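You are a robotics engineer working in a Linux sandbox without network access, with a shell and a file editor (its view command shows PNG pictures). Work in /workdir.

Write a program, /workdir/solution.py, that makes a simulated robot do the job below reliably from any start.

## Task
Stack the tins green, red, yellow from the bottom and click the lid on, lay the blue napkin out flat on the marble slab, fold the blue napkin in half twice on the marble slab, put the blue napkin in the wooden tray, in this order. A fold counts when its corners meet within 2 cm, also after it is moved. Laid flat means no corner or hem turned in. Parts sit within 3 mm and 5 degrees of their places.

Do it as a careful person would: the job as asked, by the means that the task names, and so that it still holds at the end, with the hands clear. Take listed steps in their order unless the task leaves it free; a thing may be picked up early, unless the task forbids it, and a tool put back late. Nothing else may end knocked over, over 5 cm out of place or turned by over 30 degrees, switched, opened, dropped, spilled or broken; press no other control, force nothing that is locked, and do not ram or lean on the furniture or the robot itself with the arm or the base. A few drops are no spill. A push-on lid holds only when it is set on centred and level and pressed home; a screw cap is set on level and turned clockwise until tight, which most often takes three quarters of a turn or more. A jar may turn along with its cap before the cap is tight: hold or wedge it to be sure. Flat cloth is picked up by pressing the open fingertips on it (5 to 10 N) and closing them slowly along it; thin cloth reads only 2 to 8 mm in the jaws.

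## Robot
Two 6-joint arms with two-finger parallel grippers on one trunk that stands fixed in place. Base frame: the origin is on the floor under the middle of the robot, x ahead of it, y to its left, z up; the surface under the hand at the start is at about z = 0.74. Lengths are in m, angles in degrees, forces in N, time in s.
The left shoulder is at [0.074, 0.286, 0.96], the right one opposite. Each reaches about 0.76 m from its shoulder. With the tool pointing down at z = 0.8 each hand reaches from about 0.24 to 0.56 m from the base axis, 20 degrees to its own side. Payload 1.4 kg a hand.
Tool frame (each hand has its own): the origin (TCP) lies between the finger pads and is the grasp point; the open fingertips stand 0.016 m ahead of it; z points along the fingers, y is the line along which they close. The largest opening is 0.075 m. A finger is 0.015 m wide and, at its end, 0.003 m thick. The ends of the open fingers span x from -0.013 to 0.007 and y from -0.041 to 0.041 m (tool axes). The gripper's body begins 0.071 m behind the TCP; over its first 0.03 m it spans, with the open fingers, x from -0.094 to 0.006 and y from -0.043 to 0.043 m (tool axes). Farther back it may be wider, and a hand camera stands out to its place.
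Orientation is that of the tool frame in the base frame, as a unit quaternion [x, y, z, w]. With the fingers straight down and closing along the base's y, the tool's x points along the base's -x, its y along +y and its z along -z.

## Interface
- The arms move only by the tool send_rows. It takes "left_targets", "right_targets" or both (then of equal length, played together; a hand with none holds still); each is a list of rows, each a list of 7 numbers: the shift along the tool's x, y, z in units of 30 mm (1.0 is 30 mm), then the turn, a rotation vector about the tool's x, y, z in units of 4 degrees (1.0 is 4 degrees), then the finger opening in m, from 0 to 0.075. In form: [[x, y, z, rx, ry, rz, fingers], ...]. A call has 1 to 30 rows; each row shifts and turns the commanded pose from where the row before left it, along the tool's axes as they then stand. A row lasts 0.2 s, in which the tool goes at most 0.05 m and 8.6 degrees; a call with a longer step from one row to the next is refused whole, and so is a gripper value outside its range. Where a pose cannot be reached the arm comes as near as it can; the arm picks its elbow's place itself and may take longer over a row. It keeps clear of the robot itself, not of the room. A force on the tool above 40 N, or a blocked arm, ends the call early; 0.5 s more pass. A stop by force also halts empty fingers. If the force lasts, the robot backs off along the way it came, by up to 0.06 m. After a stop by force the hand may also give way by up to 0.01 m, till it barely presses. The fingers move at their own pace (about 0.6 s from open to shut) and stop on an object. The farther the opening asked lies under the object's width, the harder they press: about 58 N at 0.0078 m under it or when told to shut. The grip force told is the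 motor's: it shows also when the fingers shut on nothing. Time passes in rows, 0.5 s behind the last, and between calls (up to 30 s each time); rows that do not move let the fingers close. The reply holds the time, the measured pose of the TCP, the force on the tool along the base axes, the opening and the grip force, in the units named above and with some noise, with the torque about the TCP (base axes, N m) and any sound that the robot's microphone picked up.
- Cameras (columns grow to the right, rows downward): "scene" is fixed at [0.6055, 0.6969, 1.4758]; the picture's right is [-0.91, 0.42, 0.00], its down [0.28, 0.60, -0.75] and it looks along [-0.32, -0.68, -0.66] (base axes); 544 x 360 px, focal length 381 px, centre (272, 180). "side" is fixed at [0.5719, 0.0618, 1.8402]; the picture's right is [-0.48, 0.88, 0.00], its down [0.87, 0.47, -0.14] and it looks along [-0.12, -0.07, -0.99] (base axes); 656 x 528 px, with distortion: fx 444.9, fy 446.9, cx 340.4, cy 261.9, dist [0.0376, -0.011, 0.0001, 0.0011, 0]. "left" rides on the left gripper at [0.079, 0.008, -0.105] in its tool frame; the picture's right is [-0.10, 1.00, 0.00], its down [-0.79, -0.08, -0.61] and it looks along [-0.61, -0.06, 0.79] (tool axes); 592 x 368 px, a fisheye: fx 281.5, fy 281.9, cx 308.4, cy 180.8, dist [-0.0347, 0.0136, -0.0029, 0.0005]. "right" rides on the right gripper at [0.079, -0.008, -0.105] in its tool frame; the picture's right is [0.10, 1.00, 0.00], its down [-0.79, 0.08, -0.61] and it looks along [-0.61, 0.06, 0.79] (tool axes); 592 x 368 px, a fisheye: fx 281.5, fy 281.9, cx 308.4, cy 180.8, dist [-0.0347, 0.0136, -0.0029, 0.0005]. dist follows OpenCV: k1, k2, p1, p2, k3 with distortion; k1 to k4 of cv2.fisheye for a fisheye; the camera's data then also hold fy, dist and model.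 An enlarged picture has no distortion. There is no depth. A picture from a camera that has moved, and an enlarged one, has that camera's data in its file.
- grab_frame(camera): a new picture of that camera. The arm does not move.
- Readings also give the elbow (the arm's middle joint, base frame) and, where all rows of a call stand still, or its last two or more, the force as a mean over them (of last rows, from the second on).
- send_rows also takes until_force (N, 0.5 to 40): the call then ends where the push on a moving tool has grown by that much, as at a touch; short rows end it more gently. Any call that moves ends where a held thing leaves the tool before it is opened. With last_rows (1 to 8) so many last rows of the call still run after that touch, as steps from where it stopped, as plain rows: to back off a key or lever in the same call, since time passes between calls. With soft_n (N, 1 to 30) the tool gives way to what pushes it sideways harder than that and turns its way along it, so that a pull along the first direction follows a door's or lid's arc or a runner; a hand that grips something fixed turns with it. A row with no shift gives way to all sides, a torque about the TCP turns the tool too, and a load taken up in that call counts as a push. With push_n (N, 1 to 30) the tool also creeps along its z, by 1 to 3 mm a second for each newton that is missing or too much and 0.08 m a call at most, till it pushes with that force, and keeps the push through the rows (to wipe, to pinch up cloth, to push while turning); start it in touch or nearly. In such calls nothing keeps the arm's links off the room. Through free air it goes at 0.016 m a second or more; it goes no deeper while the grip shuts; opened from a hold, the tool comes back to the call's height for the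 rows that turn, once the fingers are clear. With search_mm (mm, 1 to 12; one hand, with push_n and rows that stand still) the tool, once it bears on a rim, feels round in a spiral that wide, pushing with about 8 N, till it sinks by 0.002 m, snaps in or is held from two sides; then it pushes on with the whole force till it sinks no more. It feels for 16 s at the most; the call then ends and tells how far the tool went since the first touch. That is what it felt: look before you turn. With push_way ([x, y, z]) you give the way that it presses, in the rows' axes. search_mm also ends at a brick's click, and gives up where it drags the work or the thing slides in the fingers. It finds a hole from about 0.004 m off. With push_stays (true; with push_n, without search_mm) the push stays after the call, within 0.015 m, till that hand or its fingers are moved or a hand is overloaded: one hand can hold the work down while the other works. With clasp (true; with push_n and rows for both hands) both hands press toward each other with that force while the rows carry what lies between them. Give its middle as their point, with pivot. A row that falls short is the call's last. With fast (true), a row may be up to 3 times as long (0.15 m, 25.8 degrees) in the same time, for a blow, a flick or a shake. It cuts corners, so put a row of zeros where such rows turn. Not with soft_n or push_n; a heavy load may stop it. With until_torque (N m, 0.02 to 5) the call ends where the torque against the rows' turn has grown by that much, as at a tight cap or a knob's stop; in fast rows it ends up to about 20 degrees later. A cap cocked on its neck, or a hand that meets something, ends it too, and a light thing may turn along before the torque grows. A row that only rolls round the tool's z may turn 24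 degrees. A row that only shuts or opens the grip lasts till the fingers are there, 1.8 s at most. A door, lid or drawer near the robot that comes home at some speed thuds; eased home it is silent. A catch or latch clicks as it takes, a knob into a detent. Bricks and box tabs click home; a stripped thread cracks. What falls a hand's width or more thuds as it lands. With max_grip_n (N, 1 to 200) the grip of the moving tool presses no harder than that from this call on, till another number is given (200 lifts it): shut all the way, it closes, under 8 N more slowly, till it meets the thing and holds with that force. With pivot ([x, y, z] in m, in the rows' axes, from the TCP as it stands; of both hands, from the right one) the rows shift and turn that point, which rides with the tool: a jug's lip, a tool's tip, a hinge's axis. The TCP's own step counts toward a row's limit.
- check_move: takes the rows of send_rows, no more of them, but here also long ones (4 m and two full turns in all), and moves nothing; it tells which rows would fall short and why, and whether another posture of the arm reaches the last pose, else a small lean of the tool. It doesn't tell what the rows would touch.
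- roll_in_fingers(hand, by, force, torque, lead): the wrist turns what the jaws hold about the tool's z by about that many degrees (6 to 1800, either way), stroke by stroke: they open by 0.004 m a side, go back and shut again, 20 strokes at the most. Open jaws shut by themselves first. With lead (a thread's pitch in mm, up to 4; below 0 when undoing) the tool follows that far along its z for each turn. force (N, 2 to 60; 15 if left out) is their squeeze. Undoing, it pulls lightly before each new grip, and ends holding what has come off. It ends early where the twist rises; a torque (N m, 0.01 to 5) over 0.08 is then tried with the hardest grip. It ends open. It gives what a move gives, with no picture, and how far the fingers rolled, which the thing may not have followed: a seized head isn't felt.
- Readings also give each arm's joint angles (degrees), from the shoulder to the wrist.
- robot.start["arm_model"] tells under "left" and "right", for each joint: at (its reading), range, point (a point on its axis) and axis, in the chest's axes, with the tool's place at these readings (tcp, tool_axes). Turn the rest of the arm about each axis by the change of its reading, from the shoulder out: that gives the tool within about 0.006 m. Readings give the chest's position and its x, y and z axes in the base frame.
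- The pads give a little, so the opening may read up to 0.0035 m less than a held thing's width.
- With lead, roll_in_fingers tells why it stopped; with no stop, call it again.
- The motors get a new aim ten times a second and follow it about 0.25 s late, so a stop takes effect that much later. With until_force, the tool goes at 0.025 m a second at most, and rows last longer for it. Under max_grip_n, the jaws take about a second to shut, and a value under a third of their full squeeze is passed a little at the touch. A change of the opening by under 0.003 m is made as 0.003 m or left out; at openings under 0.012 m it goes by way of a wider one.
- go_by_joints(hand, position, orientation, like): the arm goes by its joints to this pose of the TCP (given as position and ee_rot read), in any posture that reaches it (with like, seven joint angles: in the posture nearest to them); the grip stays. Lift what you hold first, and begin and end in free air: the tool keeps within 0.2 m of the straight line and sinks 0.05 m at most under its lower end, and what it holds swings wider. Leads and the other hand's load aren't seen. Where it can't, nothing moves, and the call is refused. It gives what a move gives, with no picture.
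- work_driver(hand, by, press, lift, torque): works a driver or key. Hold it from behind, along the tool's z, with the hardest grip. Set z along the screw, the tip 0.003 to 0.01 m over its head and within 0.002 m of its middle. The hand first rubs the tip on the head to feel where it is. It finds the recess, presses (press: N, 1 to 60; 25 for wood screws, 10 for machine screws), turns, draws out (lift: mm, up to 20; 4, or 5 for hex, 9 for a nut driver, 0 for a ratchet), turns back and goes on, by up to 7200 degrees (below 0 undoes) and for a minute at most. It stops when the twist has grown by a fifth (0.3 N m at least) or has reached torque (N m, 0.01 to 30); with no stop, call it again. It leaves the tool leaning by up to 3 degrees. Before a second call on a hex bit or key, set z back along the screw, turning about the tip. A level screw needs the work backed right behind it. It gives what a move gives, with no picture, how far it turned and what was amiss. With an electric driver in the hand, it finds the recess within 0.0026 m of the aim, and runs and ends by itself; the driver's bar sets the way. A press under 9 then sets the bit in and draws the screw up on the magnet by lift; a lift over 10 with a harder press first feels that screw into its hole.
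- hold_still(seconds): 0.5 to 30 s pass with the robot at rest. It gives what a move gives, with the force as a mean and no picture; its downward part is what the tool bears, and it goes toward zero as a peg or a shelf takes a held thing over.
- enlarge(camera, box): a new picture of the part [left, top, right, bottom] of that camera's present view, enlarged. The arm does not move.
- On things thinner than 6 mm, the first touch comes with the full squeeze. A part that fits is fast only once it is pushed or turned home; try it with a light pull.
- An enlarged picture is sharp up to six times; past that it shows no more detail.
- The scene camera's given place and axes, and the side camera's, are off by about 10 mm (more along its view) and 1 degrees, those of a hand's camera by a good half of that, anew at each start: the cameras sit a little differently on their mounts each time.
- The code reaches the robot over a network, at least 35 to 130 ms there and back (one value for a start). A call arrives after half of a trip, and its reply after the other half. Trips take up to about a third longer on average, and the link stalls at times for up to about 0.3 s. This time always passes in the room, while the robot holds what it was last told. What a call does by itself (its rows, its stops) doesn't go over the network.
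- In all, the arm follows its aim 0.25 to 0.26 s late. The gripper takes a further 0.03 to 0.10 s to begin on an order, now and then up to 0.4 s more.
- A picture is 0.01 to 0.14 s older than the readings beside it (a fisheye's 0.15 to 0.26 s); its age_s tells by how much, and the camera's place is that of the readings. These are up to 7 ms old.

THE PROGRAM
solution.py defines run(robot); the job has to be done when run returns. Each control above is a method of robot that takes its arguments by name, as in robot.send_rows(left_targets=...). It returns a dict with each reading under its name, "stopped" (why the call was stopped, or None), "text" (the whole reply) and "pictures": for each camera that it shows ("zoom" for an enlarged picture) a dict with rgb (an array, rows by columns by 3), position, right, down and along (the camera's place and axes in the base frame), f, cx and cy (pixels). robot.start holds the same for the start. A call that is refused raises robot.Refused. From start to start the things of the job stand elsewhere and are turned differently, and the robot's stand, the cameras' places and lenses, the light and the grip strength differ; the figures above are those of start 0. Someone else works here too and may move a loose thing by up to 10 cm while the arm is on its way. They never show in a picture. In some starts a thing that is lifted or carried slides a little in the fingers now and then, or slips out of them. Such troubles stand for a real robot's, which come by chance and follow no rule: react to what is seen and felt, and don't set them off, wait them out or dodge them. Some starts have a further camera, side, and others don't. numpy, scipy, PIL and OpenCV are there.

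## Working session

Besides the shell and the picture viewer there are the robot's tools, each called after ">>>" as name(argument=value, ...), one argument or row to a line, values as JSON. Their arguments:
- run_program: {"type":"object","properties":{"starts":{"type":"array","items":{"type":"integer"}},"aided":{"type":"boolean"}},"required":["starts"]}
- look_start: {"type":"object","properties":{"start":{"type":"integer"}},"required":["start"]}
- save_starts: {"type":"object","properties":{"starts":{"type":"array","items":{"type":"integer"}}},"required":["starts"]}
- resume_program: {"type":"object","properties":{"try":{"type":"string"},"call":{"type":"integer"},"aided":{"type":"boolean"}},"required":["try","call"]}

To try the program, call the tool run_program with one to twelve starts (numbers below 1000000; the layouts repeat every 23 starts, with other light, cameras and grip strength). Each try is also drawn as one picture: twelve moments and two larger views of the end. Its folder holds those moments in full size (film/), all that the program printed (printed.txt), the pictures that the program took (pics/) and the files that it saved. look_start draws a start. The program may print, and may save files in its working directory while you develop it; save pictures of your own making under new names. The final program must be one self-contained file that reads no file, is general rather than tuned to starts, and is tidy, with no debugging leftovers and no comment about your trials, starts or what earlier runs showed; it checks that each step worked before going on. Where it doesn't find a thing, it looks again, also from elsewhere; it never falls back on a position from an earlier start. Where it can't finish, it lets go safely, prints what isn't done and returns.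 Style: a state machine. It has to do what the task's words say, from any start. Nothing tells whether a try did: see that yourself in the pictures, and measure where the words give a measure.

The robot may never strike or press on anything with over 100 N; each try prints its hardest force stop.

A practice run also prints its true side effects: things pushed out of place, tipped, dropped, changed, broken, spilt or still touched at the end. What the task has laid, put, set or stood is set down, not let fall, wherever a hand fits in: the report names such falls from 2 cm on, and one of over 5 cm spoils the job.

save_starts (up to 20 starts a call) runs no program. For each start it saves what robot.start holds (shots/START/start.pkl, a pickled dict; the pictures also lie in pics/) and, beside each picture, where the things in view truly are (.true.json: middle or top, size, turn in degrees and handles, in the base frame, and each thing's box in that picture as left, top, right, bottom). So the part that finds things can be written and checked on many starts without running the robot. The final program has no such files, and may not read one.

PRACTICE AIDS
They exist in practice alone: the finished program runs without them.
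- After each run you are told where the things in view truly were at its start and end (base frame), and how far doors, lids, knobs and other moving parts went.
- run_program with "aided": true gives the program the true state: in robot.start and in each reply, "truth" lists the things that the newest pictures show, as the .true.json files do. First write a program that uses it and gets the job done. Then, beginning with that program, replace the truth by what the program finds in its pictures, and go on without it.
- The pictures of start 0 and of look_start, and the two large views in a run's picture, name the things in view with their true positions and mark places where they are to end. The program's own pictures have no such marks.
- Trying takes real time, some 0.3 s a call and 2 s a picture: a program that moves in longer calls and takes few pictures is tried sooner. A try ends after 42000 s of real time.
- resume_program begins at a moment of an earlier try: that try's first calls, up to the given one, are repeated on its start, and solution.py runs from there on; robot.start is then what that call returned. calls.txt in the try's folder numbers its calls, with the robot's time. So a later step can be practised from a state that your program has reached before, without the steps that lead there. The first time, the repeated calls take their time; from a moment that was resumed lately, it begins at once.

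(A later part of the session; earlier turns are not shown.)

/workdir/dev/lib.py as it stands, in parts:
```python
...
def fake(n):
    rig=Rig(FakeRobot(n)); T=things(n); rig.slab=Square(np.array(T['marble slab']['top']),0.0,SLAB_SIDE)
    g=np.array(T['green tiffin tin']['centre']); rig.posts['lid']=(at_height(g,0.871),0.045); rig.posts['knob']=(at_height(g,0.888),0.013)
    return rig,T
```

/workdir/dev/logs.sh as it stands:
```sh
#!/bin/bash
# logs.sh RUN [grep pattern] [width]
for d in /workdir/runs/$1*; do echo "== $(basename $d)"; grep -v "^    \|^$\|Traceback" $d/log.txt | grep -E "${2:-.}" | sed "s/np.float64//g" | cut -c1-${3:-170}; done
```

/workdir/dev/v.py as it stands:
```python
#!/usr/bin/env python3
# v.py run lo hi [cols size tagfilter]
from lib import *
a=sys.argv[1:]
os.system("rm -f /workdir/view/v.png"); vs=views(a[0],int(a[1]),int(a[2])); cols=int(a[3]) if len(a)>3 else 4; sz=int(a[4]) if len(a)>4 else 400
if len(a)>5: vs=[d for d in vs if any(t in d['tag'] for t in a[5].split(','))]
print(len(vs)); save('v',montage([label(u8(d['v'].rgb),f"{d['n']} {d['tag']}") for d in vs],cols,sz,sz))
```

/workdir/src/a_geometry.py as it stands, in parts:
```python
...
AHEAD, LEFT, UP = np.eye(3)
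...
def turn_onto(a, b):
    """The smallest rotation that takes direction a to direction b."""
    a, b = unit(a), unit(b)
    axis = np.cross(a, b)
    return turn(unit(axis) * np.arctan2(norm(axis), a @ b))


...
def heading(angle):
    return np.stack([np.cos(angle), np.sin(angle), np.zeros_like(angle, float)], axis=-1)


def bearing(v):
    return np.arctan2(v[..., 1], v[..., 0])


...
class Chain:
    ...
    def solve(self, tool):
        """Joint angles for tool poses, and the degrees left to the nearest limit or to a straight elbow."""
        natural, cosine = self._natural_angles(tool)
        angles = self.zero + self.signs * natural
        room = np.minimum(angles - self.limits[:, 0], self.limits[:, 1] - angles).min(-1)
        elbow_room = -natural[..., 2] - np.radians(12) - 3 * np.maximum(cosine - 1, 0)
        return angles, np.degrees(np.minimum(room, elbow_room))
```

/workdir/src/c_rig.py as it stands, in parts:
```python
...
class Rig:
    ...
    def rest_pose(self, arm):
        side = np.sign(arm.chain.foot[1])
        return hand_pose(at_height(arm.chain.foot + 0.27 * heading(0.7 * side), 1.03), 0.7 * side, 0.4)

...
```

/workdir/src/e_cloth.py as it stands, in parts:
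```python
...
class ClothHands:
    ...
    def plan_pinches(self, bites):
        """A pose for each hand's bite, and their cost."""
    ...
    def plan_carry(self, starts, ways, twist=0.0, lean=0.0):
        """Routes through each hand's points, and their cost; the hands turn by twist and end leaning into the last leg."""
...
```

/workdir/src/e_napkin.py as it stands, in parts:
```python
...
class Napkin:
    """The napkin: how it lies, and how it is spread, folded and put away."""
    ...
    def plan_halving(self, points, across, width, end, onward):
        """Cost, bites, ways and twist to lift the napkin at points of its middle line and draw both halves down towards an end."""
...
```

```bash
cd /workdir; for r in 052 053; do head -1 runs/${r}_*/log.txt; dev/logs.sh $r "PEEK|SPREAD|Error|CK|drawn" 260; done
```

```text
16:49:36
== 052_start12
[439 663s 8r] PEEK before mid [408, 287, 750] rel [[149, 160, 1], [-162, 149, 1], [-154, -154, 3], [159, -150, 3]]
[451 694s 61r]   drawn [0.044 0.   ] 9 [('left', 0.002, [-1.0, -2.0, 5.0]), ('right', 0.0019, [1.0, 1.0, 5.0])]
[453 694s 63r] PEEK pinched mid [408, 286, 757] rel [[108, 170, 1], [-146, 151, 1], [-131, -162, 3], [144, -139, 3]] len [202, 210, 208, 200] jaw [2.0, 1.9] ['yaw 92 z [-0.01 -0.1  -0.99]', 'yaw 92 z [-0.02  0.59 -0.8 ]']
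[459 699s 93r] PEEK way0 mid [408, 286, 829] rel [[89, 169, 1], [-107, 158, 1], [-108, -147, 3], [111, -140, 3]] len [206, 206, 198, 194] jaw [2.0, 1.9] ['yaw 92 z [-0.01 -0.1  -0.99]', 'yaw 91 z [-0.02  0.59 -0.81]']
[461 701s 101r] PEEK way2 mid [409, 287, 909] rel [[-8, 166, 33], [-5, 157, 30], [-5, -145, 4], [23, -133, 10]] len [209, 203, 212, 201] jaw [2.0, 1.9] ['yaw 97 z [ 0.04 -0.1  -0.99]', 'yaw 99 z [-0.07  0.68 -0.73]']
[463 703s 109r] PEEK way4 mid [475, 280, 917] rel [[1, 168, 42], [7, 159, 35], [5, -146, 13], [28, -136, 20]] len [210, 207, 212, 202] jaw [1.9, 1.9] ['yaw 90 z [ 0.31 -0.11 -0.95]', 'yaw 97 z [ 0.24  0.6  -0.76]']
[465 704s 116r] PEEK way6 mid [508, 276, 915] rel [[-7, 170, 44], [-1, 162, 36], [0, -141, 10], [23, -131, 17]] len [209, 207, 210, 200] jaw [1.9, 1.9] ['yaw 96 z [ 0.35 -0.07 -0.93]', 'yaw 92 z [ 0.32  0.65 -0.69]']
[467 706s 125r] PEEK way0 mid [455, 274, 890] rel [[-2, 167, 17], [8, 161, 9], [33, -143, 1], [37, -136, 2]] len [208, 208, 202, 197] jaw [1.9, 1.9] ['yaw 89 z [ 0.41 -0.11 -0.91]', 'yaw 99 z [ 0.33  0.6  -0.73]']
[469 707s 133r] PEEK way2 mid [406, 275, 865] rel [[32, 164, 2], [42, 165, 3], [77, -140, 1], [78, -133, 5]] len [202, 204, 197, 190] jaw [1.9, 1.9] ['yaw 88 z [ 0.51 -0.11 -0.85]', 'yaw 101 z [ 0.41  0.6  -0.69]']
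[471 708s 140r] PEEK way4 mid [362, 275, 840] rel [[72, 164, 2], [83, 165, 3], [98, -144, 4], [98, -137, 9]] len [199, 204, 195, 187] jaw [1.9, 1.9] ['yaw 88 z [ 0.62 -0.12 -0.78]', 'yaw 104 z [ 0.49  0.6  -0.63]']
[473 710s 148r] PEEK way6 mid [299, 276, 797] rel [[115, 168, 3], [120, 164, 3], [132, -146, 4], [131, -139, 10]] len [209, 208, 201, 194] jaw [1.9, 1.9] ['yaw 89 z [ 0.38 -0.11 -0.92]', 'yaw 98 z [ 0.31  0.61 -0.73]']
[475 711s 154r] PEEK way8 mid [281, 275, 770] rel [[128, 169, 3], [134, 165, 3], [142, -146, 4], [141, -139, 10]] len [212, 213, 204, 198] jaw [1.9, 1.9] ['yaw 89 z [ 0.25 -0.11 -0.96]', 'yaw 95 z [ 0.2   0.61 -0.77]']
[476 711s 155r] PEEK landed mid [281, 275, 770] rel [[128, 169, 3], [134, 165, 3], [142, -146, 4], [141, -139, 10]] len [212, 213, 204, 198] jaw [1.9, 1.9] ['yaw 89 z [ 0.25 -0.11 -0.96]', 'yaw 95 z [ 0.2   0.61 -0.77]']
[479 714s 164r] PEEK released mid [273, 264, 836] rel [[137, 181, 3], [142, 177, 3], [149, -135, 4], [149, -128, 9]] len [241, 241, 217, 211] jaw [24.8, 24.8] ['yaw 89 z [ 0.23 -0.11 -0.97]', 'yaw 95 z [ 0.19  0.59 -0.78]']
[479 714s 164r] SPREAD4 [6.0, 316.0, 309.0, 312.0, 305.0, 9.0]
[486 732s 179r] CK
[487 734s 183r] PEEK before mid [340, 283, 750] rel [[69, 162, 3], [74, 158, 3], [81, -154, 4], [81, -147, 9]]
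[496 752s 273r]   drawn [0.072 0.   ] 9 [('left', 0.0031, [-0.0, 0.0, 4.0])]
[497 752s 274r] PEEK pinched mid [340, 283, 753] rel [[71, 131, 3], [76, 127, 3], [83, -121, 4], [79, -108, 9]] len [149, 148, 147, 134] jaw [3.1] ['yaw 1 z [-0.  0. -1.]']
[501 755s 297r] PEEK way0 mid [343, 285, 848] rel [[79, 67, 1], [81, 64, 1], [89, -55, 1], [85, -47, 6]] len [142, 142, 143, 134] jaw [2.9] ['yaw 1 z [-0.  0. -1.]']
[503 757s 308r] PEEK way2 mid [362, 251, 901] rel [[84, 14, 29], [72, 21, 22], [79, -40, 33], [62, -42, 36]] len [149, 149, 147, 137] jaw [2.9] ['yaw 0 z [ 0.   -0.04 -1.  ]']
[505 759s 317r] PEEK way4 mid [397, 177, 903] rel [[84, 13, 32], [72, 18, 23], [81, -44, 37], [63, -46, 41]] len [148, 150, 148, 137] jaw [2.9] ['yaw 0 z [ 0.01 -0.1  -1.  ]']
[507 760s 325r] PEEK way6 mid [414, 142, 903] rel [[95, 4, 39], [83, 10, 29], [78, -58, 44], [60, -57, 46]] len [148, 150, 146, 135] jaw [2.9] ['yaw -6 z [ 0.1  -0.15 -0.98]']
[509 762s 335r] PEEK way0 mid [414, 195, 880] rel [[80, 15, 7], [72, 5, 1], [87, -38, 15], [66, -44, 19]] len [148, 148, 149, 137] jaw [2.9] ['yaw -0 z [-0.   -0.23 -0.97]']
[511 763s 344r] PEEK way2 mid [415, 246, 862] rel [[85, -17, 1], [79, -36, 0], [98, -35, 3], [85, -36, 8]] len [140, 141, 150, 139] jaw [2.9] ['yaw 0 z [ 0.   -0.35 -0.94]']
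[513 765s 356r] PEEK way4 mid [413, 327, 814] rel [[90, -74, 1], [82, -93, 1], [101, -87, 6], [88, -83, 9]] len [133, 139, 145, 133] jaw [2.9] ['yaw -0 z [ 0.   -0.49 -0.87]']
[515 767s 367r] PEEK way6 mid [414, 371, 769] rel [[91, -104, 1], [83, -119, 1], [103, -109, 6], [89, -105, 11]] len [140, 146, 151, 138] jaw [2.9] ['yaw 6 z [ 0.08 -0.62 -0.78]']
[516 767s 367r] PEEK landed mid [414, 371, 769] rel [[91, -104, 1], [83, -119, 1], [102, -109, 6], [89, -105, 11]] len [140, 146, 150, 138] jaw [2.9] ['yaw 6 z [ 0.08 -0.62 -0.78]']
[519 770s 378r] PEEK released mid [413, 397, 832] rel [[92, -130, 1], [85, -146, 1], [103, -135, 6], [90, -132, 11]] len [179, 187, 186, 175] jaw [24.8] ['yaw 7 z [ 0.08 -0.63 -0.77]']
[519 770s 378r] SPREAD4 [18.0, 13.0, 10.0, 23.0, 18.0, 14.0]
[522 775s 382r] CK
17:19:53
== 053_start3
[482 735s 8r] PEEK before mid [402, 7, 749] rel [[156, -155, 5], [149, 160, 3], [-158, 148, 8], [-152, -160, 5]]
[494 769s 63r]   drawn [0.044 0.   ] 9 [('left', 0.002, [2.0, 0.0, 5.0]), ('right', 0.0016, [-1.0, -2.0, 4.0])]
[496 769s 66r] PEEK pinched mid [402, 12, 755] rel [[141, -159, 4], [131, 157, 2], [-130, 156, 7], [-143, -156, 3]] len [213, 204, 203, 212] jaw [2.0, 1.6] ['yaw -89 z [ 0.    0.21 -0.98]', 'yaw 90 z [-0.01  0.3  -0.95]']
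[502 774s 102r] PEEK way0 mid [400, 9, 832] rel [[102, -154, 4], [87, 159, 1], [-90, 154, 7], [-104, -153, 3]] len [200, 198, 194, 201] jaw [2.0, 1.6] ['yaw -89 z [ 0.    0.21 -0.98]', 'yaw 90 z [-0.    0.3  -0.95]']
[504 776s 112r] PEEK way2 mid [402, 5, 911] rel [[16, -154, 14], [9, 156, 29], [-4, 155, 20], [3, -155, 19]] len [213, 204, 209, 210] jaw [2.0, 1.6] ['yaw -89 z [ 0.03  0.09 -1.  ]', 'yaw 84 z [ 0.08  0.41 -0.91]']
[506 778s 123r] PEEK way4 mid [471, -8, 916] rel [[17, -156, 21], [22, 157, 36], [8, 156, 28], [-5, -156, 20]] len [214, 205, 209, 214] jaw [2.0, 1.6] ['yaw -89 z [ 0.31  0.09 -0.95]', 'yaw 93 z [ 0.29  0.3  -0.91]']
[508 780s 130r] PEEK way6 mid [508, -16, 918] rel [[12, -154, 22], [18, 158, 37], [5, 156, 29], [-4, -155, 24]] len [213, 206, 209, 212] jaw [2.0, 1.6] ['yaw -96 z [ 0.35  0.04 -0.93]', 'yaw 88 z [ 0.36  0.37 -0.86]']
[510 782s 142r] PEEK way0 mid [456, -16, 890] rel [[35, -156, 0], [23, 158, 5], [8, 156, 2], [16, -156, 0]] len [213, 209, 208, 211] jaw [2.0, 1.6] ['yaw -88 z [ 0.42  0.2  -0.89]', 'yaw 94 z [ 0.4   0.31 -0.86]']
[512 783s 154r] PEEK way2 mid [406, -16, 866] rel [[76, -154, 1], [60, 157, 4], [53, 158, 0], [67, -157, 0]] len [207, 202, 203, 206] jaw [2.0, 1.6] ['yaw -80 z [ 0.48  0.26 -0.84]', 'yaw 94 z [ 0.49  0.31 -0.81]']
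[514 785s 163r] PEEK way4 mid [362, -17, 841] rel [[102, -152, 6], [83, 157, 9], [82, 156, 0], [94, -155, 0]] len [202, 196, 198, 203] jaw [2.0, 1.6] ['yaw -79 z [ 0.58  0.28 -0.77]', 'yaw 96 z [ 0.6   0.3  -0.75]']
[516 787s 174r] PEEK way6 mid [299, -17, 794] rel [[136, -153, 8], [118, 159, 9], [119, 157, 0], [132, -155, 1]] len [208, 201, 202, 208] jaw [2.0, 1.6] ['yaw -79 z [ 0.53  0.27 -0.8 ]', 'yaw 93 z [ 0.37  0.31 -0.88]']
[518 788s 181r] PEEK way8 mid [281, -16, 769] rel [[145, -154, 8], [127, 160, 9], [128, 159, 0], [142, -156, 1]] len [212, 204, 205, 212] jaw [2.0, 1.6] ['yaw -80 z [ 0.42  0.26 -0.87]', 'yaw 92 z [ 0.24  0.31 -0.92]']
[519 788s 182r] PEEK landed mid [281, -16, 769] rel [[145, -154, 8], [127, 160, 9], [128, 159, 0], [142, -156, 1]] len [212, 204, 205, 212] jaw [2.0, 1.6] ['yaw -80 z [ 0.42  0.26 -0.87]', 'yaw 92 z [ 0.24  0.31 -0.92]']
[522 792s 192r] PEEK released mid [268, -29, 838] rel [[158, -142, 8], [142, 172, 8], [142, 171, 0], [154, -144, 1]] len [227, 237, 239, 228] jaw [25.0, 24.6] ['yaw -82 z [ 0.23  0.12 -0.97]', 'yaw 92 z [ 0.24  0.3  -0.92]']
[522 792s 192r] SPREAD4 [314.0, 313.0, 8.0, 8.0, 316.0, 315.0]
[526 799s 198r] CK
[527 802s 203r] PEEK before mid [343, -13, 749] rel [[83, -157, 9], [66, 157, 9], [66, 156, 1], [79, -159, 2]]
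[536 820s 249r]   drawn [0.072 0.   ] 9 [('left', 0.0062, [-0.0, -1.0, 5.0])]
[537 820s 250r] PEEK pinched mid [349, -14, 756] rel [[70, -133, 7], [57, 131, 8], [58, 131, 0], [67, -134, 0]] len [150, 143, 143, 150] jaw [6.2] ['yaw 1 z [ 0.32  0.01 -0.95]']
[541 824s 267r] PEEK way0 mid [344, -10, 847] rel [[80, -67, 3], [71, 76, 7], [71, 75, 0], [77, -68, 0]] len [140, 138, 142, 141] jaw [5.9] ['yaw 1 z [ 0.31  0.01 -0.95]']
[543 826s 276r] PEEK way2 mid [357, -48, 900] rel [[71, 0, 16], [40, 32, 10], [49, 29, 8], [58, 8, 9]] len [152, 149, 153, 153] jaw [6.2] ['yaw 1 z [ 0.42 -0.04 -0.91]']
[545 828s 283r] PEEK way4 mid [391, -117, 902] rel [[64, -4, 17], [40, 18, 8], [48, 18, 7], [52, 0, 10]] len [149, 150, 153, 151] jaw [6.2] ['yaw 5 z [ 0.42 -0.29 -0.86]']
[547 830s 288r] PEEK way6 mid [408, -152, 903] rel [[66, 3, 23], [36, 21, 12], [45, 23, 12], [53, 5, 15]] len [146, 147, 150, 148] jaw [6.2] ['yaw 0 z [ 0.52 -0.37 -0.77]']
[549 831s 294r] PEEK way0 mid [409, -99, 877] rel [[65, -44, 1], [21, -24, 0], [63, -37, 0], [55, -49, -1]] len [148, 130, 146, 147] jaw [6.2] ['yaw 5 z [ 0.31 -0.43 -0.85]']
[551 833s 300r] PEEK way2 mid [409, -50, 854] rel [[65, -89, 1], [19, -69, 0], [66, -87, 0], [54, -94, 0]] len [151, 126, 150, 150] jaw [6.2] ['yaw -1 z [ 0.24 -0.56 -0.79]']
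[553 835s 309r] PEEK way4 mid [411, 32, 816] rel [[65, -115, 5], [22, -83, 1], [65, -116, 2], [54, -121, 2]] len [146, 108, 148, 147] jaw [6.2] ['yaw 3 z [ 0.2  -0.49 -0.85]']
[555 837s 316r] PEEK way6 mid [411, 75, 770] rel [[68, -137, 7], [26, -104, 1], [64, -142, 4], [56, -142, 4]] len [154, 109, 157, 154] jaw [6.2] ['yaw 4 z [ 0.2  -0.63 -0.75]']
[556 837s 317r] PEEK landed mid [411, 75, 770] rel [[68, -137, 8], [26, -104, 1], [64, -142, 4], [56, -142, 4]] len [154, 109, 157, 154] jaw [6.2] ['yaw 4 z [ 0.2  -0.63 -0.75]']
[559 840s 329r] PEEK released mid [397, 99, 829] rel [[84, -162, 7], [42, -128, 1], [79, -166, 3], [72, -167, 4]] len [196, 156, 199, 197] jaw [25.4] ['yaw 5 z [ 0.2  -0.63 -0.75]']
[559 840s 329r] SPREAD4 [54.0, 8.0, 13.0, 53.0, 49.0, 7.0]
[562 846s 333r] CK
```

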